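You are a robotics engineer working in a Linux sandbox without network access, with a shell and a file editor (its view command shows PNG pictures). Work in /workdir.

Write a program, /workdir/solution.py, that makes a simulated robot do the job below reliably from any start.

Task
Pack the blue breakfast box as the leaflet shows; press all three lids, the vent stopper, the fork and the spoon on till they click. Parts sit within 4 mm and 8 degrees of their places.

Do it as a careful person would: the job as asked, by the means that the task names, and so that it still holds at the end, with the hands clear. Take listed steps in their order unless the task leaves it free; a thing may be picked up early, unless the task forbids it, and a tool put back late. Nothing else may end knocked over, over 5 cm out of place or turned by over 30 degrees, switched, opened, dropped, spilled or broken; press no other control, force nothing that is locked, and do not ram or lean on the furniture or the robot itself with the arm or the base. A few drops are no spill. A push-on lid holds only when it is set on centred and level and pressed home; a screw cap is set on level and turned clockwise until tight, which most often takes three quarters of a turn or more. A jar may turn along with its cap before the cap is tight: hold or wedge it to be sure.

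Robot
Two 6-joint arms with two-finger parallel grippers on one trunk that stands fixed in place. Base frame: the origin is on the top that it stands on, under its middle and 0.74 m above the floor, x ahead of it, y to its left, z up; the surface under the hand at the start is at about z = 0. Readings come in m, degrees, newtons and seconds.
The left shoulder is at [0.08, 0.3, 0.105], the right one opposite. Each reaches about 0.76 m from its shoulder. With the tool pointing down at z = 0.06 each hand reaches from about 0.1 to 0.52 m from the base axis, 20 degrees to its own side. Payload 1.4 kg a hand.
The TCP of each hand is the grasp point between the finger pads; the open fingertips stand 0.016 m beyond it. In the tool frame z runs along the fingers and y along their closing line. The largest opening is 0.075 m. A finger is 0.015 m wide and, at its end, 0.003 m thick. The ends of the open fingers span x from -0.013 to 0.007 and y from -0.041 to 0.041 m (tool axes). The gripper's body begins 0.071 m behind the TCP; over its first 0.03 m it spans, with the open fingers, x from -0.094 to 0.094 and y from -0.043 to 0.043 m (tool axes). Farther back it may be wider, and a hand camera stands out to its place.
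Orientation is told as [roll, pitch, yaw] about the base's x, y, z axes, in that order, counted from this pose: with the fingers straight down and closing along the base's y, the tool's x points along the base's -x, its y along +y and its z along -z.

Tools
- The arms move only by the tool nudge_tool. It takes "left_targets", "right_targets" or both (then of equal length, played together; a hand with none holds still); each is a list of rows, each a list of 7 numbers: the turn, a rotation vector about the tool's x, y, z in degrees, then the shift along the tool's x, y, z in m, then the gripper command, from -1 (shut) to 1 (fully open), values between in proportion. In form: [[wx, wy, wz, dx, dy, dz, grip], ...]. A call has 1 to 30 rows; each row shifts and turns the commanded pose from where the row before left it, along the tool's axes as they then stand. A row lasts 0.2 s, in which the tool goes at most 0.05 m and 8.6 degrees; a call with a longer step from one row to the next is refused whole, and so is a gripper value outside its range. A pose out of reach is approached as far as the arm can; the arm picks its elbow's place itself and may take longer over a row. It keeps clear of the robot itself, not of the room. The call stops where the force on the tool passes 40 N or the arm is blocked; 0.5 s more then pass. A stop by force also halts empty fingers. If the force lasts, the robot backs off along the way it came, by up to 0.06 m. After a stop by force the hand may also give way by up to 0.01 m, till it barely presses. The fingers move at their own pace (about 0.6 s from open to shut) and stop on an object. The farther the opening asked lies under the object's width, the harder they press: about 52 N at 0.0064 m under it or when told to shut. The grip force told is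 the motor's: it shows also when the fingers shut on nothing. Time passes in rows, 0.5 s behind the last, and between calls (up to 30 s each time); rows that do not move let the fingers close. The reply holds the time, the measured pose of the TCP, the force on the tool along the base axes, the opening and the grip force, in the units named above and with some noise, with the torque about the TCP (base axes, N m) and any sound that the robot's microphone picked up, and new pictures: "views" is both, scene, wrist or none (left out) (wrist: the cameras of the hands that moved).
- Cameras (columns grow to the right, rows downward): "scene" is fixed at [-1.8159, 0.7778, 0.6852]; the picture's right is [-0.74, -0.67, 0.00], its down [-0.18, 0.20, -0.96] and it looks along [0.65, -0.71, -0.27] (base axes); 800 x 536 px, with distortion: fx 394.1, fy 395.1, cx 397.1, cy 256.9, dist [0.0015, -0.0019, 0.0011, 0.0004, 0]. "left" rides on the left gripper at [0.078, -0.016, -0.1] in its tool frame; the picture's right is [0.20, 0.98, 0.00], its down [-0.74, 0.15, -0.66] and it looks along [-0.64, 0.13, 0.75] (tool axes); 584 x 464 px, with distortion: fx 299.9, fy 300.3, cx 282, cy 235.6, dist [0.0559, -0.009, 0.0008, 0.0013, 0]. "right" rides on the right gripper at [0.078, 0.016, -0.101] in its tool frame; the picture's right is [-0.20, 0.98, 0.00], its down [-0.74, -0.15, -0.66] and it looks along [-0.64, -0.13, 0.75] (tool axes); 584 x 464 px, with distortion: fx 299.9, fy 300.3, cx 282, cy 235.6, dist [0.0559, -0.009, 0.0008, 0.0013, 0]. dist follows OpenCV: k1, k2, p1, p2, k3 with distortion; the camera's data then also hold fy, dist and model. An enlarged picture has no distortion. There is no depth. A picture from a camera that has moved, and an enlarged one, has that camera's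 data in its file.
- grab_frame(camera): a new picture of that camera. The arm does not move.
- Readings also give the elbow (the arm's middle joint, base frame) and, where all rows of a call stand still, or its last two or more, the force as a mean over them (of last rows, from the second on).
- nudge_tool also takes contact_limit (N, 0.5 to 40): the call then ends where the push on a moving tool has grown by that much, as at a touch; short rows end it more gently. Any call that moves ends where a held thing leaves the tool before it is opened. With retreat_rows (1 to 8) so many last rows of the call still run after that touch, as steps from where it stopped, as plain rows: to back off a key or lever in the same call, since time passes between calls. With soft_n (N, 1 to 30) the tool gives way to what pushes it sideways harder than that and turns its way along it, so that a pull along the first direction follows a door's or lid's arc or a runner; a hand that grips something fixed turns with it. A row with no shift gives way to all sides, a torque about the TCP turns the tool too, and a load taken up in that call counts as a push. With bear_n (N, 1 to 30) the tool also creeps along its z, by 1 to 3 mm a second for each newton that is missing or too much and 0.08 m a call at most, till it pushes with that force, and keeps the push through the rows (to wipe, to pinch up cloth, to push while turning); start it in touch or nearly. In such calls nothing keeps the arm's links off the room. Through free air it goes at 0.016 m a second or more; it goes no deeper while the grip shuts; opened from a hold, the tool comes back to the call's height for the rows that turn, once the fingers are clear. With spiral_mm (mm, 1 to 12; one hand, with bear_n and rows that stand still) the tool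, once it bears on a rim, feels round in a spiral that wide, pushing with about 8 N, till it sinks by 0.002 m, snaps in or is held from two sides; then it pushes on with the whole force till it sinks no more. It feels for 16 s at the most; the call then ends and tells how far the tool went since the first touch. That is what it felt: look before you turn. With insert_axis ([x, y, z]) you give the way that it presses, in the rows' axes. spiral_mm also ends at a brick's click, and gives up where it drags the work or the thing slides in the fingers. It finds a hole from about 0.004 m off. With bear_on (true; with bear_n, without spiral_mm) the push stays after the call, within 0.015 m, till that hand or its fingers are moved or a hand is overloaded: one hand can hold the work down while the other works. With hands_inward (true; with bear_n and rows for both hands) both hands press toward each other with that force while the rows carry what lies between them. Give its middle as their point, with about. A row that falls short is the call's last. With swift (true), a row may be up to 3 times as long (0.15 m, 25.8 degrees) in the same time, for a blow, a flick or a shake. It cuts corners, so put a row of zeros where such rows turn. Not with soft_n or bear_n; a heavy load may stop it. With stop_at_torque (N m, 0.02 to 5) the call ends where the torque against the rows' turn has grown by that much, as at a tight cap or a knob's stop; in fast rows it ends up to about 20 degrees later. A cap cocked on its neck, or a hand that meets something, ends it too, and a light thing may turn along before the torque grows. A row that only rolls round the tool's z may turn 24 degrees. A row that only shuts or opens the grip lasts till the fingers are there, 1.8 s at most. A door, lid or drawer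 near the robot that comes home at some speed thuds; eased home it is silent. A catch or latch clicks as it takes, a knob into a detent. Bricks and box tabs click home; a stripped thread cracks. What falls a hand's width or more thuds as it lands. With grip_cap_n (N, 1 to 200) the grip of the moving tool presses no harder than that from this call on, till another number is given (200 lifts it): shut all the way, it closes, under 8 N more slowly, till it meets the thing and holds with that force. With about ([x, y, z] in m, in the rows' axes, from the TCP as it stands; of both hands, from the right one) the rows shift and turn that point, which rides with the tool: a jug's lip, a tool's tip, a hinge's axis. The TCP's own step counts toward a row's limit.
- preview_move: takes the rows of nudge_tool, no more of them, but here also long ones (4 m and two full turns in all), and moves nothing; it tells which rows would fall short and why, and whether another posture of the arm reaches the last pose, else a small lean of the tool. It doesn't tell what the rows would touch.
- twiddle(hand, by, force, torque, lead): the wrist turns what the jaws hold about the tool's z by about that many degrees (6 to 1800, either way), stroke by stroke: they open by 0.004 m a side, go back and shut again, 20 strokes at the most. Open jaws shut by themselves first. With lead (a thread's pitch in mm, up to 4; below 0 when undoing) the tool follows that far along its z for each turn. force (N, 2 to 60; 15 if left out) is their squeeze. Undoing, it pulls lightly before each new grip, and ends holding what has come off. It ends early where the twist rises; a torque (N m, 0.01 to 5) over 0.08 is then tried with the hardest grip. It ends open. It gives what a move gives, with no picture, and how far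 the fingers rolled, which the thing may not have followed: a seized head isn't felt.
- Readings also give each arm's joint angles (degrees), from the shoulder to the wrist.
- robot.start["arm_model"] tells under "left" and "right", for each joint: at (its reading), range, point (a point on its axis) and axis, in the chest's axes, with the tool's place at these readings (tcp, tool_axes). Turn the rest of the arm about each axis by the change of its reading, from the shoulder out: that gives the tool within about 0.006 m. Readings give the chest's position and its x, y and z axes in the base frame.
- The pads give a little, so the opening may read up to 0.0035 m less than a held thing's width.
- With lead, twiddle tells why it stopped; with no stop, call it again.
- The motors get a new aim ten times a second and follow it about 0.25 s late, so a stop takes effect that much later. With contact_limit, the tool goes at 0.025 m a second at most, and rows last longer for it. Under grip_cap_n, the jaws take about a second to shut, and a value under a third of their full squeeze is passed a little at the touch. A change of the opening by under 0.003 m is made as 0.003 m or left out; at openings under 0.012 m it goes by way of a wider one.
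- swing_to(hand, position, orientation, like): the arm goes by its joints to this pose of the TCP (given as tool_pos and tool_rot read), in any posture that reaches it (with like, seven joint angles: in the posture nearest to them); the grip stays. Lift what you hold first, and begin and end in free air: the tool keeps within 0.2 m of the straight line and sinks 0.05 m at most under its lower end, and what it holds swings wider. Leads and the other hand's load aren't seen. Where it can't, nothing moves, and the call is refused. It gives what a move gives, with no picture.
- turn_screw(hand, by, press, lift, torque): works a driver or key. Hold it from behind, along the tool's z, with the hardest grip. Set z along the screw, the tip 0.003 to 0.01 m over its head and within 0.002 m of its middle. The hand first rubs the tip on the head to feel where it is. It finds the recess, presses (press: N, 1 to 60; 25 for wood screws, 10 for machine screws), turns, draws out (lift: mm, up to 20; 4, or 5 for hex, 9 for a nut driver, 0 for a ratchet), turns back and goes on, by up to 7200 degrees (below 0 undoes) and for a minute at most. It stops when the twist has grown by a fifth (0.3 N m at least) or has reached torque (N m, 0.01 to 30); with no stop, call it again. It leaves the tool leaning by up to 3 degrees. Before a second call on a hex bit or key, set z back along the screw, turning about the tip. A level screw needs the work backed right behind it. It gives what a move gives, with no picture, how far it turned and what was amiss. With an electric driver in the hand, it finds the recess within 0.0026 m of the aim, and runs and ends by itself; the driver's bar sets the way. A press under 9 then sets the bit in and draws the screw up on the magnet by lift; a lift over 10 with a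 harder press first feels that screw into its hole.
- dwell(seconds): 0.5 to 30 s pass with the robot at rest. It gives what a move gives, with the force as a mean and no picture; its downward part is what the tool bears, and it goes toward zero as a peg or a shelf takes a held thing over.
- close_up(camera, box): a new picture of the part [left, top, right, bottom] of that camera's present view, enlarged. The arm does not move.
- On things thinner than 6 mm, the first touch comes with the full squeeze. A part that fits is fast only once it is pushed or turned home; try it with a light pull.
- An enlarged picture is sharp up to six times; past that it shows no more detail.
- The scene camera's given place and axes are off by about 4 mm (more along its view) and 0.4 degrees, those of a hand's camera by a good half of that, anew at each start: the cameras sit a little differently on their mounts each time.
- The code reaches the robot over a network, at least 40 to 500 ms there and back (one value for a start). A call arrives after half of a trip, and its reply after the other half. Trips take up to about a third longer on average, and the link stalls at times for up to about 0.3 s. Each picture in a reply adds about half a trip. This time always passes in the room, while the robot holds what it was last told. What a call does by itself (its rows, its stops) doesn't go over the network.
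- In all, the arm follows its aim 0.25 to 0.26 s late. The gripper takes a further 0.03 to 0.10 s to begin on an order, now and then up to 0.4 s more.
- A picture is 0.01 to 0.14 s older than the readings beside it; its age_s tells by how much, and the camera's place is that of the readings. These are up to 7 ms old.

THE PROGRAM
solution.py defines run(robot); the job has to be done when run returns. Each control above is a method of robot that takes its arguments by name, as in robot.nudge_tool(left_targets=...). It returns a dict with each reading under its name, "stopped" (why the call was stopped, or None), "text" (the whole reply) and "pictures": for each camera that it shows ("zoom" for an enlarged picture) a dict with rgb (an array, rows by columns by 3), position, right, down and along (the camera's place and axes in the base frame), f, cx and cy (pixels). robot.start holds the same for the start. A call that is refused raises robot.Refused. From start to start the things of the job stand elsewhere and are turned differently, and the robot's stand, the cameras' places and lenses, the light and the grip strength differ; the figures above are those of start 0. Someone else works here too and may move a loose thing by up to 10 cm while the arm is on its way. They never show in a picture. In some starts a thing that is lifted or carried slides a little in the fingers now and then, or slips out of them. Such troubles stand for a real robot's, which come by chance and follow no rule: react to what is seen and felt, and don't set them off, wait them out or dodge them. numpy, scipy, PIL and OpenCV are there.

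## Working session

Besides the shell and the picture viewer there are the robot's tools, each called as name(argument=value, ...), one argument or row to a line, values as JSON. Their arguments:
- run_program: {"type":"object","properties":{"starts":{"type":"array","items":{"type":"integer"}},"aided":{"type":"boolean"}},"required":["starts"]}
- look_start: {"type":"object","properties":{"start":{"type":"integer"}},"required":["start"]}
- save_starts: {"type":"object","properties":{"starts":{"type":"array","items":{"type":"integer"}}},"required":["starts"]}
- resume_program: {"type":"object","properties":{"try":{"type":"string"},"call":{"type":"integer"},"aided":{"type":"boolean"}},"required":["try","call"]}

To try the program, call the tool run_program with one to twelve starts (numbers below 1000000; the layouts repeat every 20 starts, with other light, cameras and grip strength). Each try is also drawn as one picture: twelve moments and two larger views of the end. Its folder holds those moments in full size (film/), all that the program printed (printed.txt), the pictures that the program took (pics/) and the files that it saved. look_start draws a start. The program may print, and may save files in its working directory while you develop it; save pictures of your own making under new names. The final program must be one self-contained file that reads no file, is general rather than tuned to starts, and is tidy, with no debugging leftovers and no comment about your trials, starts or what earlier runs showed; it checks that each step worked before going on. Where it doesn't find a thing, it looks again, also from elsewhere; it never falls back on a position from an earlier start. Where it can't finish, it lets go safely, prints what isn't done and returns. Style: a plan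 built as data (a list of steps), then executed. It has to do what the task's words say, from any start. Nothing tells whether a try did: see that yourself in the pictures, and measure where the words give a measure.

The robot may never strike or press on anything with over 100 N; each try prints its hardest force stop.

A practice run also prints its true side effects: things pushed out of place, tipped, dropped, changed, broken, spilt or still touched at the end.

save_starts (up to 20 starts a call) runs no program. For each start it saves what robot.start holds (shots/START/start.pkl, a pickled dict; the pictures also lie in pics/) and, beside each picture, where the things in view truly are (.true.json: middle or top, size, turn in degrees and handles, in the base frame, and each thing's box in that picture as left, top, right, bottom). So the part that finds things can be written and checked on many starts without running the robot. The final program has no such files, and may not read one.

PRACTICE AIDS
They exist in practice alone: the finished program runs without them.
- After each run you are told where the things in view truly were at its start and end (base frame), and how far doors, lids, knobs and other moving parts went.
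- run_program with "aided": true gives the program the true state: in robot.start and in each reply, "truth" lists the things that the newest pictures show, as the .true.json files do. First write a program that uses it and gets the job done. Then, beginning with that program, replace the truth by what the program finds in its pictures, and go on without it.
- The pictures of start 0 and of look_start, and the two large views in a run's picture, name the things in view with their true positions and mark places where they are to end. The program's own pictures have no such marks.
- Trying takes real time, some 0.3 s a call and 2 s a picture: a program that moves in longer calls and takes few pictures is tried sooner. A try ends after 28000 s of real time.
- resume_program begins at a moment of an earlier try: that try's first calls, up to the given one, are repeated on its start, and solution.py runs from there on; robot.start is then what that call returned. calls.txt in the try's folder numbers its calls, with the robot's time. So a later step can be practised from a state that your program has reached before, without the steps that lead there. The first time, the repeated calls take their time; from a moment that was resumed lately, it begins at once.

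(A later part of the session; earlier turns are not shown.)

run_program(
  starts=[604,607,592,597,601,602,606,598,600,624,593,595],
)

```text
start 604: the program ran to its end; ended at 1068 s after 615 calls; force stops 0; side effects: none; picture: runs/163_start604/film.png
truly, at the start (base frame, m): blue breakfast box middle [0.322, 0.031, 0.028], turned -73.0 degrees; long divider middle [0.404, 0.228, 0.033], turned -90.0 degrees; green dip pot middle [0.233, 0.189, 0.028], turned -86.0 degrees; red dip pot middle [0.234, 0.395, 0.028], turned -90.0 degrees; toasted sandwich middle [0.451, 0.381, 0.026], turned -62.0 degrees; toasted sandwich middle [0.306, 0.483, 0.025], turned -41.0 degrees; green pot lid middle [0.314, 0.31, 0.015], turned -90.0 degrees; red pot lid middle [0.019, 0.147, 0.005], turned 150.0 degrees; box lid middle [0.404, -0.225, 0.026], turned -90.0 degrees; orange vent stopper middle [0.446, -0.073, 0.009], turned -44.0 degrees; orange fork middle [0.234, -0.209, 0.023], turned -90.0 degrees; orange spoon middle [0.294, -0.208, 0.023], turned -90.0 degrees; grey packing board middle [0.344, 0.335, 0.013], turned -90.0 degrees; black packing board middle [0.344, -0.255, 0.009], turned -90.0 degrees; napkin middle [0.326, -0.52, 0.024], its own corners [[0.333, -0.535, 0.001], [0.389, -0.601, 0.005], [0.402, -0.529, 0.031], [0.207, -0.433, 0.003]], 23% lying open; leaflet middle [0.617, 0.02, 0.133], turned -91.0 degrees
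truly, at the end (base frame, m): blue breakfast box middle [0.323, 0.031, 0.028], turned -73.0 degrees; long divider middle [0.329, 0.011, 0.027], turned -73.0 degrees; toasted sandwich middle [0.338, 0.075, 0.02], turned 108.0 degrees; toasted sandwich middle [0.286, 0.06, 0.02], turned -73.0 degrees; green pot lid middle [0.369, -0.016, 0.037], turned 47.0 degrees; box lid middle [0.323, 0.031, 0.064], turned -73.0 degrees; orange vent stopper middle [0.345, -0.04, 0.063], turned 173.0 degrees; orange fork middle [0.282, 0.019, 0.068], turned -72.0 degrees; orange spoon middle [0.364, 0.044, 0.068], turned -73.0 degrees; napkin middle [0.326, -0.52, 0.024], its own corners [[0.333, -0.535, 0.001], [0.389, -0.601, 0.005], [0.402, -0.529, 0.031], [0.207, -0.433, 0.003]], 23% lying open; grey packing board middle [0.344, 0.335, 0.013], turned -90.0 degrees; black packing board middle [0.344, -0.255, 0.009], turned -90.0 degrees

start 607: the program ran to its end; ended at 967 s after 520 calls; force stops 0; side effects: none; picture: runs/163_start607/film.png
truly, at the start (base frame, m): blue breakfast box middle [0.305, 0.029, 0.028], turned -91.0 degrees; long divider middle [0.404, 0.228, 0.033], turned -90.0 degrees; short divider middle [0.259, 0.23, 0.033], turned 0.0 degrees; green dip pot middle [0.436, 0.117, 0.018], turned 69.0 degrees; red dip pot middle [0.234, 0.395, 0.028], turned -90.0 degrees; toasted sandwich middle [0.404, 0.295, 0.026], turned -135.0 degrees; toasted sandwich middle [0.344, 0.469, 0.026], turned -10.0 degrees; green pot lid middle [0.314, 0.31, 0.015], turned -90.0 degrees; red pot lid middle [0.039, 0.113, 0.005], turned -37.0 degrees; box lid middle [0.404, -0.225, 0.026], turned -90.0 degrees; orange fork middle [0.234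, -0.209, 0.023], turned -90.0 degrees; orange spoon middle [0.294, -0.208, 0.023], turned -90.0 degrees; grey packing board middle [0.344, 0.335, 0.013], turned -90.0 degrees; black packing board middle [0.344, -0.255, 0.009], turned -90.0 degrees; napkin middle [0.326, -0.52, 0.024], its own corners [[0.333, -0.535, 0.001], [0.389, -0.601, 0.005], [0.402, -0.529, 0.031], [0.207, -0.433, 0.003]], 23% lying open; leaflet middle [0.609, 0.065, 0.133], turned -89.0 degrees
truly, at the end (base frame, m): blue breakfast box middle [0.309, 0.029, 0.028], turned -91.0 degrees; long divider middle [0.308, 0.007, 0.027], turned -91.0 degrees; green dip pot middle [0.338, -0.029, 0.022], turned 50.0 degrees; toasted sandwich middle [0.337, 0.066, 0.02], turned 89.0 degrees; toasted sandwich middle [0.283, 0.069, 0.02], turned -91.0 degrees; green pot lid middle [0.338, -0.029, 0.037], turned -14.0 degrees; box lid middle [0.309, 0.029, 0.064], turned -91.0 degrees; orange vent stopper middle [0.308, -0.045, 0.063], turned -4.0 degrees; orange fork middle [0.266, 0.031, 0.068], turned -92.0 degrees; orange spoon middle [0.352, 0.029, 0.068], turned -91.0 degrees; napkin middle [0.326, -0.52, 0.024], its own corners [[0.333, -0.535, 0.001], [0.389, -0.601, 0.005], [0.402, -0.529, 0.031], [0.207, -0.433, 0.003]], 23% lying open; grey packing board middle [0.344, 0.335, 0.013], turned -90.0 degrees; black packing board middle [0.344, -0.255, 0.009], turned -90.0 degrees

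start 592: the program ran to its end; ended at 941 s after 419 calls; force stops 0; side effects: lunch sandwich1 broken; picture: runs/163_start592/film.png
truly, at the start (base frame, m): blue breakfast box middle [0.346, 0.05, 0.028], turned -88.0 degrees; long divider middle [0.404, 0.228, 0.033], turned -90.0 degrees; short divider middle [0.259, 0.23, 0.033], turned 0.0 degrees; green dip pot middle [0.217, 0.309, 0.028], turned -3.0 degrees; red dip pot middle [0.234, 0.395, 0.028], turned -90.0 degrees; toasted sandwich middle [0.349, 0.49, 0.025], turned 141.0 degrees; toasted sandwich middle [0.483, 0.318, 0.026], turned 20.0 degrees; green pot lid middle [0.314, 0.31, 0.015], turned -90.0 degrees; red pot lid middle [0.015, 0.131, 0.005], turned 134.0 degrees; box lid middle [0.391, -0.204, 0.026], turned -90.0 degrees; orange vent stopper middle [0.331, -0.343, 0.019], turned -141.0 degrees; orange fork middle [0.22, -0.189, 0.023], turned -90.0 degrees; orange spoon middle [0.28, -0.188, 0.023], turned -90.0 degrees; grey packing board middle [0.344, 0.335, 0.013], turned -90.0 degrees; black packing board middle [0.331, -0.235, 0.009], turned -90.0 degrees; napkin middle [0.326, -0.52, 0.024], its own corners [[0.333, -0.535, 0.001], [0.389, -0.601, 0.005], [0.402, -0.529, 0.031], [0.207, -0.433, 0.003]], 23% lying open
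truly, at the end (base frame, m): blue breakfast box middle [0.346, 0.049, 0.028], turned -88.0 degrees; long divider middle [0.346, 0.028, 0.027], turned -88.0 degrees; short divider middle [0.347, -0.007, 0.027], turned -88.0 degrees; toasted sandwich middle [0.349, 0.492, 0.024], turned 141.0 degrees; toasted sandwich middle [0.483, 0.318, 0.026], turned 20.0 degrees; green pot lid middle [0.379, -0.008, 0.037], turned -104.0 degrees; red pot lid middle [0.317, -0.01, 0.037], turned -2.0 degrees; box lid middle [0.391, -0.204, 0.026], turned -90.0 degrees; orange vent stopper middle [0.331, -0.343, 0.019], turned -141.0 degrees; orange fork middle [0.22, -0.189, 0.023], turned -90.0 degrees; orange spoon middle [0.28, -0.188, 0.023], turned -90.0 degrees; napkin middle [0.326, -0.52, 0.024], its own corners [[0.333, -0.535, 0.001], [0.389, -0.601, 0.005], [0.402, -0.529, 0.031], [0.207, -0.433, 0.003]], 23% lying open; grey packing board middle [0.344, 0.335, 0.013], turned -90.0 degrees; black packing board middle [0.331, -0.235, 0.009], turned -90.0 degrees
Stopped, as the first sandwich is not to be seen. Not done: first sandwich, second sandwich, box lid, stopper, fork, spoon

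start 597: the program ran to its end; ended at 838 s after 418 calls; force stops 0; side effects: none; picture: runs/163_start597/film.png
truly, at the start (base frame, m): blue breakfast box middle [0.295, -0.049, 0.028], turned -93.0 degrees; long divider middle [0.354, 0.128, 0.033], turned -90.0 degrees; short divider middle [0.209, 0.13, 0.033], turned 0.0 degrees; green dip pot middle [0.125, 0.207, 0.023], turned -12.0 degrees; red dip pot middle [0.184, 0.295, 0.028], turned -90.0 degrees; toasted sandwich middle [0.297, 0.404, 0.023], turned 118.0 degrees; toasted sandwich middle [0.09, 0.127, 0.016], turned -3.0 degrees; green pot lid middle [0.264, 0.21, 0.015], turned -90.0 degrees; red pot lid middle [0.186, 0.369, 0.015], turned 75.0 degrees; box lid middle [0.343, -0.299, 0.026], turned -92.0 degrees; orange vent stopper middle [0.159, -0.177, 0.019], turned -125.0 degrees; orange fork middle [0.173, -0.277, 0.023], turned -92.0 degrees; orange spoon middle [0.233, -0.279, 0.023], turned -92.0 degrees; black packing board middle [0.282, -0.327, 0.009], turned -92.0 degrees; grey packing board middle [0.294, 0.235, 0.013], turned -90.0 degrees; leaflet middle [0.551, -0.073, 0.133], turned -89.0 degrees
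truly, at the end (base frame, m): blue breakfast box middle [0.295, -0.051, 0.028], turned -92.0 degrees; long divider middle [0.294, -0.073, 0.027], turned -92.0 degrees; short divider middle [0.293, -0.109, 0.027], turned -93.0 degrees; toasted sandwich middle [0.27, -0.013, 0.02], turned -92.0 degrees; toasted sandwich middle [0.265, 0.076, 0.023], turned 0.0 degrees; green pot lid middle [0.323, -0.109, 0.037], turned -151.0 degrees; red pot lid middle [0.261, -0.108, 0.037], turned -91.0 degrees; box lid middle [0.343, -0.299, 0.026], turned -92.0 degrees; orange vent stopper middle [0.159, -0.177, 0.019], turned -125.0 degrees; orange fork middle [0.173, -0.277, 0.023], turned -92.0 degrees; orange spoon middle [0.233, -0.279, 0.023], turned -92.0 degrees; napkin middle [0.276, -0.62, 0.024], its own corners [[0.283, -0.635, 0.001], [0.339, -0.701, 0.005], [0.352, -0.629, 0.031], [0.157, -0.533, 0.003]], 23% lying open; black packing board middle [0.282, -0.327, 0.009], turned -92.0 degrees; grey packing board middle [0.294, 0.235, 0.013], turned -90.0 degrees
Stopped, as no hand can take the second sandwich to its place. Not done: second sandwich, box lid, stopper, fork, spoon

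start 601: the program ran to its end; ended at 1215 s after 571 calls; force stops 0; side effects: none; picture: runs/163_start601/film.png
truly, at the start (base frame, m): blue breakfast box middle [0.326, 0.015, 0.028], turned -97.0 degrees; long divider middle [0.404, 0.228, 0.033], turned -90.0 degrees; green dip pot middle [0.24, 0.146, 0.021], turned -1.0 degrees; red dip pot middle [0.234, 0.395, 0.028], turned -90.0 degrees; toasted sandwich middle [0.159, 0.455, 0.016], turned -91.0 degrees; toasted sandwich middle [0.519, 0.322, 0.021], turned -109.0 degrees; green pot lid middle [0.314, 0.31, 0.015], turned -90.0 degrees; red pot lid middle [0.144, 0.194, 0.005], turned 165.0 degrees; box lid middle [0.404, -0.225, 0.026], turned -90.0 degrees; orange fork middle [0.234, -0.209, 0.023], turned -90.0 degrees; orange spoon middle [0.294, -0.208, 0.023], turned -90.0 degrees; grey packing board middle [0.344, 0.335, 0.013], turned -90.0 degrees; black packing board middle [0.344, -0.255, 0.009], turned -90.0 degrees; napkin middle [0.326, -0.52, 0.024], its own corners [[0.333, -0.535, 0.001], [0.389, -0.601, 0.005], [0.402, -0.529, 0.031], [0.207, -0.433, 0.003]], 23% lying open; leaflet middle [0.596, 0.04, 0.133], turned -90.0 degrees
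truly, at the end (base frame, m): blue breakfast box middle [0.325, 0.014, 0.028], turned -97.0 degrees; long divider middle [0.323, -0.007, 0.027], turned -97.0 degrees; toasted sandwich middle [0.357, 0.049, 0.02], turned 83.0 degrees; green pot lid middle [0.348, -0.047, 0.037], turned 6.0 degrees; box lid middle [0.325, 0.014, 0.064], turned -96.0 degrees; orange vent stopper middle [0.317, -0.059, 0.063], turned 98.0 degrees; orange fork middle [0.282, 0.02, 0.068], turned -97.0 degrees; orange spoon middle [0.368, 0.01, 0.068], turned -96.0 degrees; napkin middle [0.326, -0.52, 0.024], its own corners [[0.333, -0.535, 0.001], [0.389, -0.601, 0.005], [0.402, -0.529, 0.031], [0.207, -0.433, 0.003]], 23% lying open; grey packing board middle [0.344, 0.335, 0.013], turned -90.0 degrees; black packing board middle [0.344, -0.255, 0.009], turned -90.0 degrees

start 602: the program ran to its end; ended at 952 s after 552 calls; force stops 0; side effects: none; picture: runs/163_start602/film.png
truly, at the start (base frame, m): blue breakfast box middle [0.327, -0.044, 0.028], turned -98.0 degrees; long divider middle [0.404, 0.128, 0.033], turned -90.0 degrees; green dip pot middle [0.151, 0.164, 0.018], turned 115.0 degrees; red dip pot middle [0.234, 0.295, 0.028], turned -90.0 degrees; toasted sandwich middle [0.34, 0.293, 0.026], turned 19.0 degrees; toasted sandwich middle [0.181, 0.005, 0.016], turned -160.0 degrees; green pot lid middle [0.314, 0.21, 0.015], turned -90.0 degrees; red pot lid middle [0.332, 0.384, 0.015], turned -77.0 degrees; box lid middle [0.381, -0.314, 0.026], turned -94.0 degrees; orange fork middle [0.212, -0.285, 0.023], turned -94.0 degrees; orange spoon middle [0.272, -0.289, 0.023], turned -94.0 degrees; grey packing board middle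 [0.344, 0.235, 0.013], turned -90.0 degrees; black packing board middle [0.319, -0.339, 0.009], turned -94.0 degrees; leaflet middle [0.6, -0.051, 0.133], turned -90.0 degrees; napkin middle [0.326, -0.62, 0.024], its own corners [[0.333, -0.635, 0.001], [0.389, -0.701, 0.005], [0.402, -0.629, 0.031], [0.207, -0.533, 0.003]], 23% lying open
truly, at the end (base frame, m): blue breakfast box middle [0.324, -0.049, 0.028], turned -97.0 degrees; long divider middle [0.322, -0.07, 0.027], turned -97.0 degrees; toasted sandwich middle [0.303, -0.008, 0.02], turned -97.0 degrees; red pot lid middle [0.286, -0.101, 0.037], turned 125.0 degrees; box lid middle [0.324, -0.049, 0.064], turned -97.0 degrees; orange vent stopper middle [0.315, -0.122, 0.063], turned -134.0 degrees; orange fork middle [0.281, -0.043, 0.068], turned -98.0 degrees; orange spoon middle [0.367, -0.054, 0.068], turned -97.0 degrees; napkin middle [0.326, -0.62, 0.024], its own corners [[0.333, -0.635, 0.001], [0.389, -0.701, 0.005], [0.402, -0.629, 0.031], [0.207, -0.533, 0.003]], 23% lying open; black packing board middle [0.319, -0.339, 0.009], turned -94.0 degrees; grey packing board middle [0.344, 0.235, 0.013], turned -90.0 degrees

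start 606: the program ran to its end; ended at 1177 s after 562 calls; force stops 0; side effects: none; picture: runs/163_start606/film.png
truly, at the start (base frame, m): blue breakfast box middle [0.286, 0.203, 0.028], turned -90.0 degrees; long divider middle [0.354, 0.378, 0.033], turned -90.0 degrees; short divider middle [0.209, 0.38, 0.033], turned 0.0 degrees; green dip pot middle [0.101, 0.532, 0.018], turned 6.0 degrees; red dip pot middle [0.184, 0.545, 0.028], turned -90.0 degrees; toasted sandwich middle [0.461, 0.559, 0.023], turned 127.0 degrees; toasted sandwich middle [0.358, 0.567, 0.026], turned -105.0 degrees; green pot lid middle [0.264, 0.46, 0.015], turned -90.0 degrees; red pot lid middle [0.397, 0.431, 0.015], turned -2.0 degrees; box lid middle [0.391, -0.117, 0.026], turned 167.0 degrees; orange fork middle [0.172, -0.039, 0.023], turned -93.0 degrees; orange spoon middle [0.231, -0.042, 0.023], turned -93.0 degrees; napkin middle [0.276, -0.37, 0.024], its own corners [[0.283, -0.385, 0.001], [0.339, -0.451, 0.005], [0.352, -0.379, 0.031], [0.157, -0.283, 0.003]], 23% lying open; grey packing board middle [0.294, 0.485, 0.013], turned -90.0 degrees; black packing board middle [0.279, -0.091, 0.009], turned -93.0 degrees
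truly, at the end (base frame, m): blue breakfast box middle [0.285, 0.208, 0.028], turned -90.0 degrees; long divider middle [0.285, 0.187, 0.027], turned -90.0 degrees; short divider middle [0.285, 0.152, 0.027], turned -90.0 degrees; green dip pot middle [0.314, 0.15, 0.022], turned 26.0 degrees; red dip pot middle [0.254, 0.15, 0.022], turned -36.0 degrees; toasted sandwich middle [0.312, 0.246, 0.02], turned 91.0 degrees; toasted sandwich middle [0.259, 0.245, 0.02], turned 90.0 degrees; green pot lid middle [0.314, 0.15, 0.037], turned 120.0 degrees; box lid middle [0.285, 0.208, 0.064], turned -90.0 degrees; orange vent stopper middle [0.285, 0.135, 0.064], turned 44.0 degrees; orange fork middle [0.242, 0.209, 0.068], turned -90.0 degrees; orange spoon middle [0.328, 0.209, 0.068], turned -90.0 degrees; grey packing board middle [0.294, 0.485, 0.013], turned -90.0 degrees; napkin middle [0.276, -0.37, 0.024], its own corners [[0.283, -0.385, 0.001], [0.339, -0.451, 0.005], [0.352, -0.379, 0.031], [0.157, -0.283, 0.003]], 23% lying open

start 598: the program ran to its end; ended at 1147 s after 547 calls; force stops 0; side effects: none; picture: runs/163_start598/film.png
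truly, at the start (base frame, m): blue breakfast box middle [0.337, -0.066, 0.028], turned -114.0 degrees; long divider middle [0.404, 0.128, 0.033], turned -90.0 degrees; short divider middle [0.259, 0.13, 0.033], turned 0.0 degrees; green dip pot middle [0.136, 0.159, 0.018], turned 177.0 degrees; red dip pot middle [0.234, 0.295, 0.028], turned -90.0 degrees; toasted sandwich middle [0.468, 0.38, 0.026], turned 16.0 degrees; toasted sandwich middle [0.419, 0.218, 0.026], turned 0.0 degrees; green pot lid middle [0.314, 0.21, 0.015], turned -90.0 degrees; red pot lid middle [0.255, 0.363, 0.015], turned -40.0 degrees; box lid middle [0.404, -0.325, 0.026], turned -90.0 degrees; orange fork middle [0.234, -0.309, 0.023], turned -90.0 degrees; orange spoon middle [0.294, -0.308, 0.023], turned -90.0 degrees; black packing board middle [0.344, -0.355, 0.009], turned -90.0 degrees; grey packing board middle [0.344, 0.235, 0.013], turned -90.0 degrees; leaflet middle [0.603, -0.075, 0.133], turned -92.0 degrees; napkin middle [0.326, -0.62, 0.024], its own corners [[0.333, -0.635, 0.001], [0.389, -0.701, 0.005], [0.402, -0.629, 0.031], [0.207, -0.533, 0.003]], 23% lying open
truly, at the end (base frame, m): blue breakfast box middle [0.339, -0.066, 0.028], turned -114.0 degrees; long divider middle [0.33, -0.086, 0.027], turned -114.0 degrees; toasted sandwich middle [0.33, -0.022, 0.02], turned -113.0 degrees; toasted sandwich middle [0.378, -0.044, 0.02], turned -114.0 degrees; box lid middle [0.339, -0.066, 0.064], turned -114.0 degrees; orange vent stopper middle [0.308, -0.134, 0.063], turned -75.0 degrees; orange fork middle [0.3, -0.048, 0.068], turned -114.0 degrees; orange spoon middle [0.378, -0.084, 0.068], turned -114.0 degrees; napkin middle [0.326, -0.62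, 0.024], its own corners [[0.333, -0.635, 0.001], [0.389, -0.701, 0.005], [0.402, -0.629, 0.031], [0.207, -0.533, 0.003]], 23% lying open; black packing board middle [0.344, -0.355, 0.009], turned -90.0 degrees; grey packing board middle [0.344, 0.235, 0.013], turned -90.0 degrees

start 600: the program ran to its end; ended at 1086 s after 581 calls; force stops 0; side effects: none; picture: runs/163_start600/film.png
truly, at the start (base frame, m): blue breakfast box middle [0.306, -0.043, 0.028], turned -97.0 degrees; long divider middle [0.404, 0.128, 0.033], turned -90.0 degrees; short divider middle [0.259, 0.13, 0.033], turned 0.0 degrees; green dip pot middle [0.135, 0.151, 0.018], turned -166.0 degrees; red dip pot middle [0.234, 0.295, 0.028], turned -90.0 degrees; toasted sandwich middle [0.501, 0.359, 0.024], turned -55.0 degrees; toasted sandwich middle [0.173, 0.007, 0.016], turned -111.0 degrees; green pot lid middle [0.314, 0.21, 0.015], turned -90.0 degrees; red pot lid middle [0.291, 0.379, 0.015], turned -117.0 degrees; box lid middle [0.461, -0.399, 0.026], turned -171.0 degrees; orange vent stopper middle [0.163, -0.28, 0.009], turned -146.0 degrees; orange fork middle [0.234, -0.309, 0.023], turned -90.0 degrees; orange spoon middle [0.294, -0.308, 0.023], turned -90.0 degrees; black packing board middle [0.344, -0.355, 0.009], turned -90.0 degrees; grey packing board middle [0.344, 0.235, 0.013], turned -90.0 degrees; leaflet middle [0.609, -0.066, 0.133], turned -91.0 degrees
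truly, at the end (base frame, m): blue breakfast box middle [0.306, -0.047, 0.028], turned -98.0 degrees; long divider middle [0.304, -0.069, 0.027], turned -98.0 degrees; toasted sandwich middle [0.285, -0.005, 0.02], turned 83.0 degrees; box lid middle [0.306, -0.047, 0.064], turned -98.0 degrees; orange vent stopper middle [0.296, -0.121, 0.063], turned -145.0 degrees; orange fork middle [0.264, -0.041, 0.068], turned -98.0 degrees; orange spoon middle [0.349, -0.052, 0.068], turned -97.0 degrees; napkin middle [0.326, -0.62, 0.024], its own corners [[0.333, -0.635, 0.001], [0.389, -0.701, 0.005], [0.402, -0.629, 0.031], [0.207, -0.533, 0.003]], 23% lying open; black packing board middle [0.344, -0.355, 0.009], turned -90.0 degrees; grey packing board middle [0.344, 0.235, 0.013], turned -90.0 degrees

start 624: the program ran to its end; ended at 982 s after 620 calls; force stops 0; side effects: none; picture: runs/163_start624/film.png
truly, at the start (base frame, m): blue breakfast box middle [0.322, 0.031, 0.028], turned -73.0 degrees; long divider middle [0.404, 0.228, 0.033], turned -90.0 degrees; short divider middle [0.259, 0.23, 0.033], turned 0.0 degrees; green dip pot middle [0.233, 0.189, 0.028], turned -86.0 degrees; red dip pot middle [0.234, 0.395, 0.028], turned -90.0 degrees; toasted sandwich middle [0.451, 0.381, 0.026], turned -62.0 degrees; toasted sandwich middle [0.306, 0.483, 0.026], turned -41.0 degrees; green pot lid middle [0.314, 0.31, 0.015], turned -90.0 degrees; red pot lid middle [0.019, 0.147, 0.005], turned 150.0 degrees; box lid middle [0.404, -0.225, 0.026], turned -90.0 degrees; orange vent stopper middle [0.446, -0.073, 0.009], turned -44.0 degrees; orange fork middle [0.234, -0.209, 0.023], turned -90.0 degrees; orange spoon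 middle [0.294, -0.208, 0.023], turned -90.0 degrees; grey packing board middle [0.344, 0.335, 0.013], turned -90.0 degrees; black packing board middle [0.344, -0.255, 0.009], turned -90.0 degrees; napkin middle [0.326, -0.52, 0.024], its own corners [[0.333, -0.535, 0.001], [0.389, -0.601, 0.005], [0.402, -0.529, 0.031], [0.207, -0.433, 0.003]], 23% lying open
truly, at the end (base frame, m): blue breakfast box middle [0.321, 0.032, 0.028], turned -73.0 degrees; long divider middle [0.327, 0.011, 0.027], turned -73.0 degrees; toasted sandwich middle [0.337, 0.076, 0.02], turned 108.0 degrees; toasted sandwich middle [0.285, 0.06, 0.02], turned 108.0 degrees; green pot lid middle [0.369, -0.014, 0.037], turned 167.0 degrees; box lid middle [0.321, 0.032, 0.064], turned -73.0 degrees; orange vent stopper middle [0.343, -0.039, 0.063], turned 168.0 degrees; orange fork middle [0.28, 0.02, 0.068], turned -72.0 degrees; orange spoon middle [0.362, 0.045, 0.068], turned -73.0 degrees; napkin middle [0.326, -0.52, 0.024], its own corners [[0.333, -0.535, 0.001], [0.389, -0.601, 0.005], [0.402, -0.529, 0.031], [0.207, -0.433, 0.003]], 23% lying open; grey packing board middle [0.344, 0.335, 0.013], turned -90.0 degrees; black packing board middle [0.344, -0.255, 0.009], turned -90.0 degrees

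start 593: the program ran to its end; ended at 922 s after 497 calls; force stops 0; side effects: none; picture: runs/163_start593/film.png
truly, at the start (base frame, m): blue breakfast box middle [0.344, 0.14, 0.028], turned -90.0 degrees; long divider middle [0.404, 0.328, 0.033], turned -90.0 degrees; short divider middle [0.259, 0.33, 0.033], turned 0.0 degrees; green dip pot middle [0.452, 0.211, 0.018], turned -44.0 degrees; red dip pot middle [0.234, 0.495, 0.028], turned -90.0 degrees; toasted sandwich middle [0.456, 0.479, 0.026], turned 20.0 degrees; toasted sandwich middle [0.202, 0.235, 0.016], turned 86.0 degrees; green pot lid middle [0.314, 0.41, 0.015], turned -90.0 degrees; red pot lid middle [0.483, 0.4, 0.015], turned 87.0 degrees; box lid middle [0.439, -0.186, 0.026], turned -89.0 degrees; orange fork middle [0.234, -0.109, 0.023], turned -90.0 degrees; orange spoon middle [0.294, -0.108, 0.023], turned -90.0 degrees; napkin middle [0.326, -0.42, 0.024], its own corners [[0.333, -0.435, 0.001], [0.389, -0.501, 0.005], [0.402, -0.429, 0.031], [0.207, -0.333, 0.003]], 23% lying open; grey packing board middle [0.344, 0.435, 0.013], turned -90.0 degrees; black packing board middle [0.344, -0.155, 0.009], turned -90.0 degrees; leaflet middle [0.596, 0.14, 0.133], turned -90.0 degrees
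truly, at the end (base frame, m): blue breakfast box middle [0.344, 0.138, 0.028], turned -90.0 degrees; long divider middle [0.343, 0.117, 0.027], turned -90.0 degrees; green dip pot middle [0.373, 0.081, 0.022], turned 32.0 degrees; toasted sandwich middle [0.316, 0.175, 0.02], turned -90.0 degrees; green pot lid middle [0.373, 0.081, 0.037], turned -30.0 degrees; red pot lid middle [0.311, 0.081, 0.037], turned 12.0 degrees; box lid middle [0.344, 0.138, 0.064], turned -91.0 degrees; orange vent stopper middle [0.343, 0.064, 0.063], turned -140.0 degrees; orange fork middle [0.301, 0.139, 0.068], turned -91.0 degrees; orange spoon middle [0.387, 0.139, 0.068], turned -90.0 degrees; napkin middle [0.326, -0.42, 0.024], its own corners [[0.333, -0.435, 0.001], [0.389, -0.501, 0.005], [0.402, -0.429, 0.031], [0.207, -0.333, 0.003]], 23% lying open; grey packing board middle [0.344, 0.435, 0.013], turned -90.0 degrees

start 595: the program ran to its end; ended at 1105 s after 541 calls; force stops 0; side effects: none; picture: runs/163_start595/film.png
truly, at the start (base frame, m): blue breakfast box middle [0.327, 0.06, 0.028], turned -98.0 degrees; long divider middle [0.404, 0.228, 0.033], turned -90.0 degrees; short divider middle [0.259, 0.23, 0.033], turned 0.0 degrees; green dip pot middle [0.453, 0.504, 0.023], turned 83.0 degrees; red dip pot middle [0.234, 0.395, 0.028], turned -90.0 degrees; toasted sandwich middle [0.474, 0.351, 0.026], turned -153.0 degrees; toasted sandwich middle [0.166, 0.138, 0.016], turned -100.0 degrees; green pot lid middle [0.314, 0.31, 0.015], turned -90.0 degrees; red pot lid middle [0.191, 0.28, 0.014], turned 141.0 degrees; box lid middle [0.404, -0.225, 0.026], turned -90.0 degrees; orange vent stopper middle [0.259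, -0.086, 0.009], turned 168.0 degrees; orange fork middle [0.234, -0.209, 0.023], turned -90.0 degrees; orange spoon middle [0.294, -0.208, 0.023], turned -90.0 degrees; grey packing board middle [0.344, 0.335, 0.013], turned -90.0 degrees; black packing board middle [0.344, -0.255, 0.009], turned -90.0 degrees; napkin middle [0.326, -0.52, 0.024], its own corners [[0.333, -0.535, 0.001], [0.389, -0.601, 0.005], [0.402, -0.529, 0.031], [0.207, -0.433, 0.003]], 23% lying open
truly, at the end (base frame, m): blue breakfast box middle [0.326, 0.059, 0.028], turned -98.0 degrees; long divider middle [0.322, 0.037, 0.027], turned -98.0 degrees; green dip pot middle [0.348, -0.003, 0.022], turned -2.0 degrees; toasted sandwich middle [0.304, 0.1, 0.02], turned 81.0 degrees; green pot lid middle [0.348, -0.003, 0.037], turned -82.0 degrees; box lid middle [0.326, 0.059, 0.064], turned -98.0 degrees; orange vent stopper middle [0.315, -0.014, 0.063], turned 45.0 degrees; orange fork middle [0.284, 0.066, 0.068], turned -98.0 degrees; orange spoon middle [0.369, 0.053, 0.068], turned -98.0 degrees; napkin middle [0.326, -0.52, 0.024], its own corners [[0.333, -0.535, 0.001], [0.389, -0.601, 0.005], [0.402, -0.529, 0.031], [0.207, -0.433, 0.003]], 23% lying open; grey packing board middle [0.344, 0.335, 0.013], turned -90.0 degrees; black packing board middle [0.344, -0.255, 0.009], turned -90.0 degrees
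```

```bash
cd /workdir; for s in 592 597; do echo == $s; cat runs/163_start$s/printed.txt; ls runs/163_start$s/pics | wc -l; ls runs/163_start$s/pics | tail -30 | tr '\n' ' '; echo; tail -150 runs/163_start$s/calls.txt | cut -c1-60 | awk '{printf "%s | ", $0} END {print ""}' | cut -c1-5000; done
```

```text
== 592
Stopped, as the first sandwich is not to be seen. Not done: first sandwich, second sandwich, box lid, stopper, fork, spoon
290
434_zoom.json 434_zoom.png 436_zoom.json 436_zoom.png 438_zoom.json 438_zoom.png 442_zoom.json 442_zoom.png 445_zoom.json 445_zoom.png 448_zoom.json 448_zoom.png 450_zoom.json 450_zoom.png 452_zoom.json 452_zoom.png 454_zoom.json 454_zoom.png 456_zoom.json 456_zoom.png 458_zoom.json 458_zoom.png 460_zoom.json 460_zoom.png 463_zoom.json 463_zoom.png 465_zoom.json 465_zoom.png 467_zoom.json 467_zoom.png 
270 565.4 s nudge_tool | 271 565.8 s close_up | 272 571.1 s nudge_tool | 273 571.5 s close_up | 274 573.7 s nudge_tool | 275 574.1 s close_up | 276 576.1 s nudge_tool | 277 578.5 s nudge_tool | 278 581.1 s nudge_tool | 279 582.7 s nudge_tool | 280 583.8 s nudge_tool | 281 585.1 s nudge_tool | 282 587.2 s nudge_tool | 283 589.7 s nudge_tool | 284 590.1 s close_up | 285 592.7 s nudge_tool | 286 593.1 s close_up | 287 596.2 s nudge_tool | 288 596.6 s close_up | 289 602.5 s nudge_tool | 290 602.9 s close_up | 291 607.4 s nudge_tool | 292 607.9 s close_up | 293 611.5 s nudge_tool | 294 611.9 s close_up | 295 617.0 s nudge_tool | 296 617.4 s close_up | 297 623.2 s nudge_tool | 298 623.6 s close_up | 299 628.6 s nudge_tool | 300 629.1 s close_up | 301 636.5 s nudge_tool | 302 636.9 s close_up | 303 640.7 s nudge_tool | 304 641.1 s close_up | 305 648.1 s nudge_tool | 306 648.5 s close_up | 307 653.0 s nudge_tool | 308 653.4 s close_up | 309 657.4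 s nudge_tool | 310 657.9 s close_up | 311 665.4 s nudge_tool | 312 665.9 s close_up | 313 674.0 s nudge_tool | 314 676.8 s nudge_tool | 315 677.1 s close_up | 316 682.3 s nudge_tool | 317 682.6 s close_up | 318 689.1 s nudge_tool | 319 689.5 s close_up | 320 694.6 s nudge_tool | 321 695.0 s close_up | 322 699.8 s nudge_tool | 323 700.3 s close_up | 324 707.0 s nudge_tool | 325 707.4 s close_up | 326 711.3 s nudge_tool | 327 711.7 s close_up | 328 719.8 s nudge_tool | 329 721.1 s nudge_tool | 330 721.7 s close_up | 331 725.0 s nudge_tool | 332 725.4 s close_up | 333 729.2 s nudge_tool | 334 729.5 s close_up | 335 730.7 s preview_move | 336 737.6 s nudge_tool | 337 740.0 s nudge_tool | 338 740.4 s close_up | 339 744.1 s nudge_tool | 340 744.5 s close_up | 341 747.5 s nudge_tool | 342 747.9 s close_up | 343 753.0 s nudge_tool | 344 753.4 s close_up | 345 759.0 s nudge_tool | 346 765.9 s nudge_tool | 347 768.5 s nudge_tool | 348 768.9 s close_up | 349 772.5 s nudge_tool | 350 772.9 s close_up | 351 776.1 s nudge_tool | 352 776.6 s close_up | 353 780.4 s nudge_tool | 354 780.8 s close_up | 355 782.0 s preview_move | 356 788.9 s nudge_tool | 357 791.3 s nudge_tool | 358 791.7 s close_up | 359 795.4 s nudge_tool | 360 795.8 s close_up | 361 798.9 s nudge_tool | 362 799.3 s close_up | 363 804.5 s nudge_tool | 364 804.9 s close_up | 365 810.9 s nudge_tool | 366 815.3 s nudge_tool | 367 815.7 s close_up | 368 817.0 s preview_move | 369 819.5 s nudge_tool | 370 819.9 s close_up | 371 821.1 s preview_move | 372 825.9 s nudge_tool | 373 826.3 s close_up | 374 832.0 s nudge_tool | 375 832.5 s close_up | 376 837.6 s nudge_tool | 377 838.1 s close_up | 378 841.4 s nudge_tool | 379 841.8 s close_up | 380 846.5 s nudge_tool | 381 846.9 s close_up | 382 849.9 s nudge_tool | 383 850.3 s close_up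 | 384 853.4 s nudge_tool | 385 853.8 s close_up | 386 858.5 s nudge_tool | 387 859.0 s close_up | 388 862.3 s nudge_tool | 389 862.7 s close_up | 390 865.8 s nudge_tool | 391 866.3 s close_up | 392 872.5 s nudge_tool | 393 876.9 s nudge_tool | 394 877.3 s close_up | 395 878.7 s preview_move | 396 881.2 s nudge_tool | 397 881.6 s close_up | 398 882.9 s preview_move | 399 886.3 s nudge_tool | 400 886.7 s close_up | 401 892.8 s nudge_tool | 402 893.2 s close_up | 403 898.6 s nudge_tool | 404 899.0 s close_up | 405 906.4 s nudge_tool | 406 906.8 s close_up | 407 913.7 s nudge_tool | 408 914.1 s close_up | 409 917.3 s nudge_tool | 410 917.7 s close_up | 411 920.4 s nudge_tool | 412 920.8 s close_up | 413 926.1 s nudge_tool | 414 926.5 s close_up | 415 930.2 s nudge_tool | 416 930.6 s close_up | 417 934.3 s nudge_tool | 418 934.7 s close_up | 419 940.8 s nudge_tool | 
== 597
Stopped, as no hand can take the second sandwich to its place. Not done: second sandwich, box lid, stopper, fork, spoon
226
405_zoom.json 405_zoom.png 406_zoom.json 406_zoom.png 413_zoom.json 413_zoom.png 420_zoom.json 420_zoom.png 422_zoom.json 422_zoom.png 444_zoom.json 444_zoom.png 446_zoom.json 446_zoom.png 448_zoom.json 448_zoom.png 450_zoom.json 450_zoom.png 453_zoom.json 453_zoom.png 455_zoom.json 455_zoom.png 457_zoom.json 457_zoom.png 459_zoom.json 459_zoom.png 461_zoom.json 461_zoom.png 463_zoom.json 463_zoom.png 
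269 530.9 s nudge_tool | 270 532.8 s nudge_tool | 271 534.5 s nudge_tool | 272 534.6 s close_up | 273 539.0 s nudge_tool | 274 539.1 s close_up | 275 540.6 s nudge_tool | 276 540.8 s close_up | 277 541.9 s nudge_tool | 278 543.6 s nudge_tool | 279 545.1 s nudge_tool | 280 545.9 s nudge_tool | 281 546.8 s nudge_tool | 282 547.6 s nudge_tool | 283 548.6 s nudge_tool | 284 550.2 s nudge_tool | 285 552.0 s nudge_tool | 286 552.1 s close_up | 287 558.5 s nudge_tool | 288 563.0 s nudge_tool | 289 563.1 s close_up | 290 565.0 s nudge_tool | 291 565.1 s close_up | 292 566.3 s nudge_tool | 293 567.3 s nudge_tool | 294 568.8 s nudge_tool | 295 569.6 s nudge_tool | 296 571.5 s nudge_tool | 297 577.6 s nudge_tool | 298 585.6 s nudge_tool | 299 586.6 s nudge_tool | 300 587.4 s nudge_tool | 301 587.5 s close_up | 302 587.7 s close_up | 303 589.0 s nudge_tool | 304 590.2 s nudge_tool | 305 590.4 s close_up | 306 590.6 s close_up | 307 591.9 s nudge_tool | 308 592.9 s nudge_tool | 309 593.9 s nudge_tool | 310 595.0 s nudge_tool | 311 595.1 s close_up | 312 595.3 s close_up | 313 596.5 s nudge_tool | 314 597.5 s nudge_tool | 315 598.6 s nudge_tool | 316 599.6 s nudge_tool | 317 600.6 s nudge_tool | 318 602.0 s nudge_tool | 319 603.2 s nudge_tool | 320 609.5 s nudge_tool | 321 613.8 s nudge_tool | 322 614.0 s close_up | 323 622.6 s nudge_tool | 324 622.7 s close_up | 325 624.2 s nudge_tool | 326 624.4 s close_up | 327 625.5 s nudge_tool | 328 627.1 s nudge_tool | 329 628.6 s nudge_tool | 330 629.5 s nudge_tool | 331 630.3 s nudge_tool | 332 631.1 s nudge_tool | 333 632.2 s nudge_tool | 334 634.0 s nudge_tool | 335 637.5 s nudge_tool | 336 637.6 s close_up | 337 644.1 s nudge_tool | 338 647.9 s nudge_tool | 339 648.0 s close_up | 340 649.8 s nudge_tool | 341 649.9 s close_up | 342 651.0 s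 nudge_tool | 343 653.2 s nudge_tool | 344 654.6 s nudge_tool | 345 655.4 s nudge_tool | 346 660.1 s nudge_tool | 347 661.5 s nudge_tool | 348 668.3 s nudge_tool | 349 671.3 s nudge_tool | 350 679.8 s nudge_tool | 351 681.8 s nudge_tool | 352 682.6 s nudge_tool | 353 682.7 s close_up | 354 682.9 s close_up | 355 684.7 s nudge_tool | 356 687.1 s nudge_tool | 357 687.2 s close_up | 358 687.5 s close_up | 359 689.0 s nudge_tool | 360 689.9 s nudge_tool | 361 690.7 s nudge_tool | 362 690.8 s close_up | 363 691.1 s close_up | 364 692.6 s nudge_tool | 365 694.5 s nudge_tool | 366 701.1 s nudge_tool | 367 702.9 s nudge_tool | 368 703.3 s preview_move | 369 706.9 s nudge_tool | 370 707.0 s close_up | 371 721.7 s nudge_tool | 372 727.5 s nudge_tool | 373 727.6 s preview_move | 374 727.8 s preview_move | 375 734.2 s nudge_tool | 376 734.3 s close_up | 377 736.2 s nudge_tool | 378 736.4 s close_up | 379 738.0 s nudge_tool | 380 739.8 s nudge_tool | 381 741.5 s nudge_tool | 382 742.3 s nudge_tool | 383 746.9 s nudge_tool | 384 748.3 s nudge_tool | 385 748.5 s preview_move | 386 749.5 s preview_move | 387 749.7 s preview_move | 388 749.9 s preview_move | 389 752.0 s preview_move | 390 752.4 s preview_move | 391 753.0 s preview_move | 392 760.2 s preview_move | 393 765.2 s nudge_tool | 394 770.2 s nudge_tool | 395 773.2 s nudge_tool | 396 774.5 s nudge_tool | 397 780.1 s nudge_tool | 398 782.7 s nudge_tool | 399 782.8 s close_up | 400 787.7 s nudge_tool | 401 787.9 s close_up | 402 792.6 s nudge_tool | 403 792.7 s close_up | 404 798.8 s nudge_tool | 405 798.9 s close_up | 406 802.2 s nudge_tool | 407 802.3 s close_up | 408 810.3 s nudge_tool | 409 810.4 s close_up | 410 814.0 s nudge_tool | 411 814.1 s close_up | 412 818.5 s nudge_tool | 413 818.6 s close_up | 414 822.1 s nudge_tool |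 415 822.2 s close_up | 416 827.3 s nudge_tool | 417 827.4 s close_up | 418 837.7 s nudge_tool | 
```

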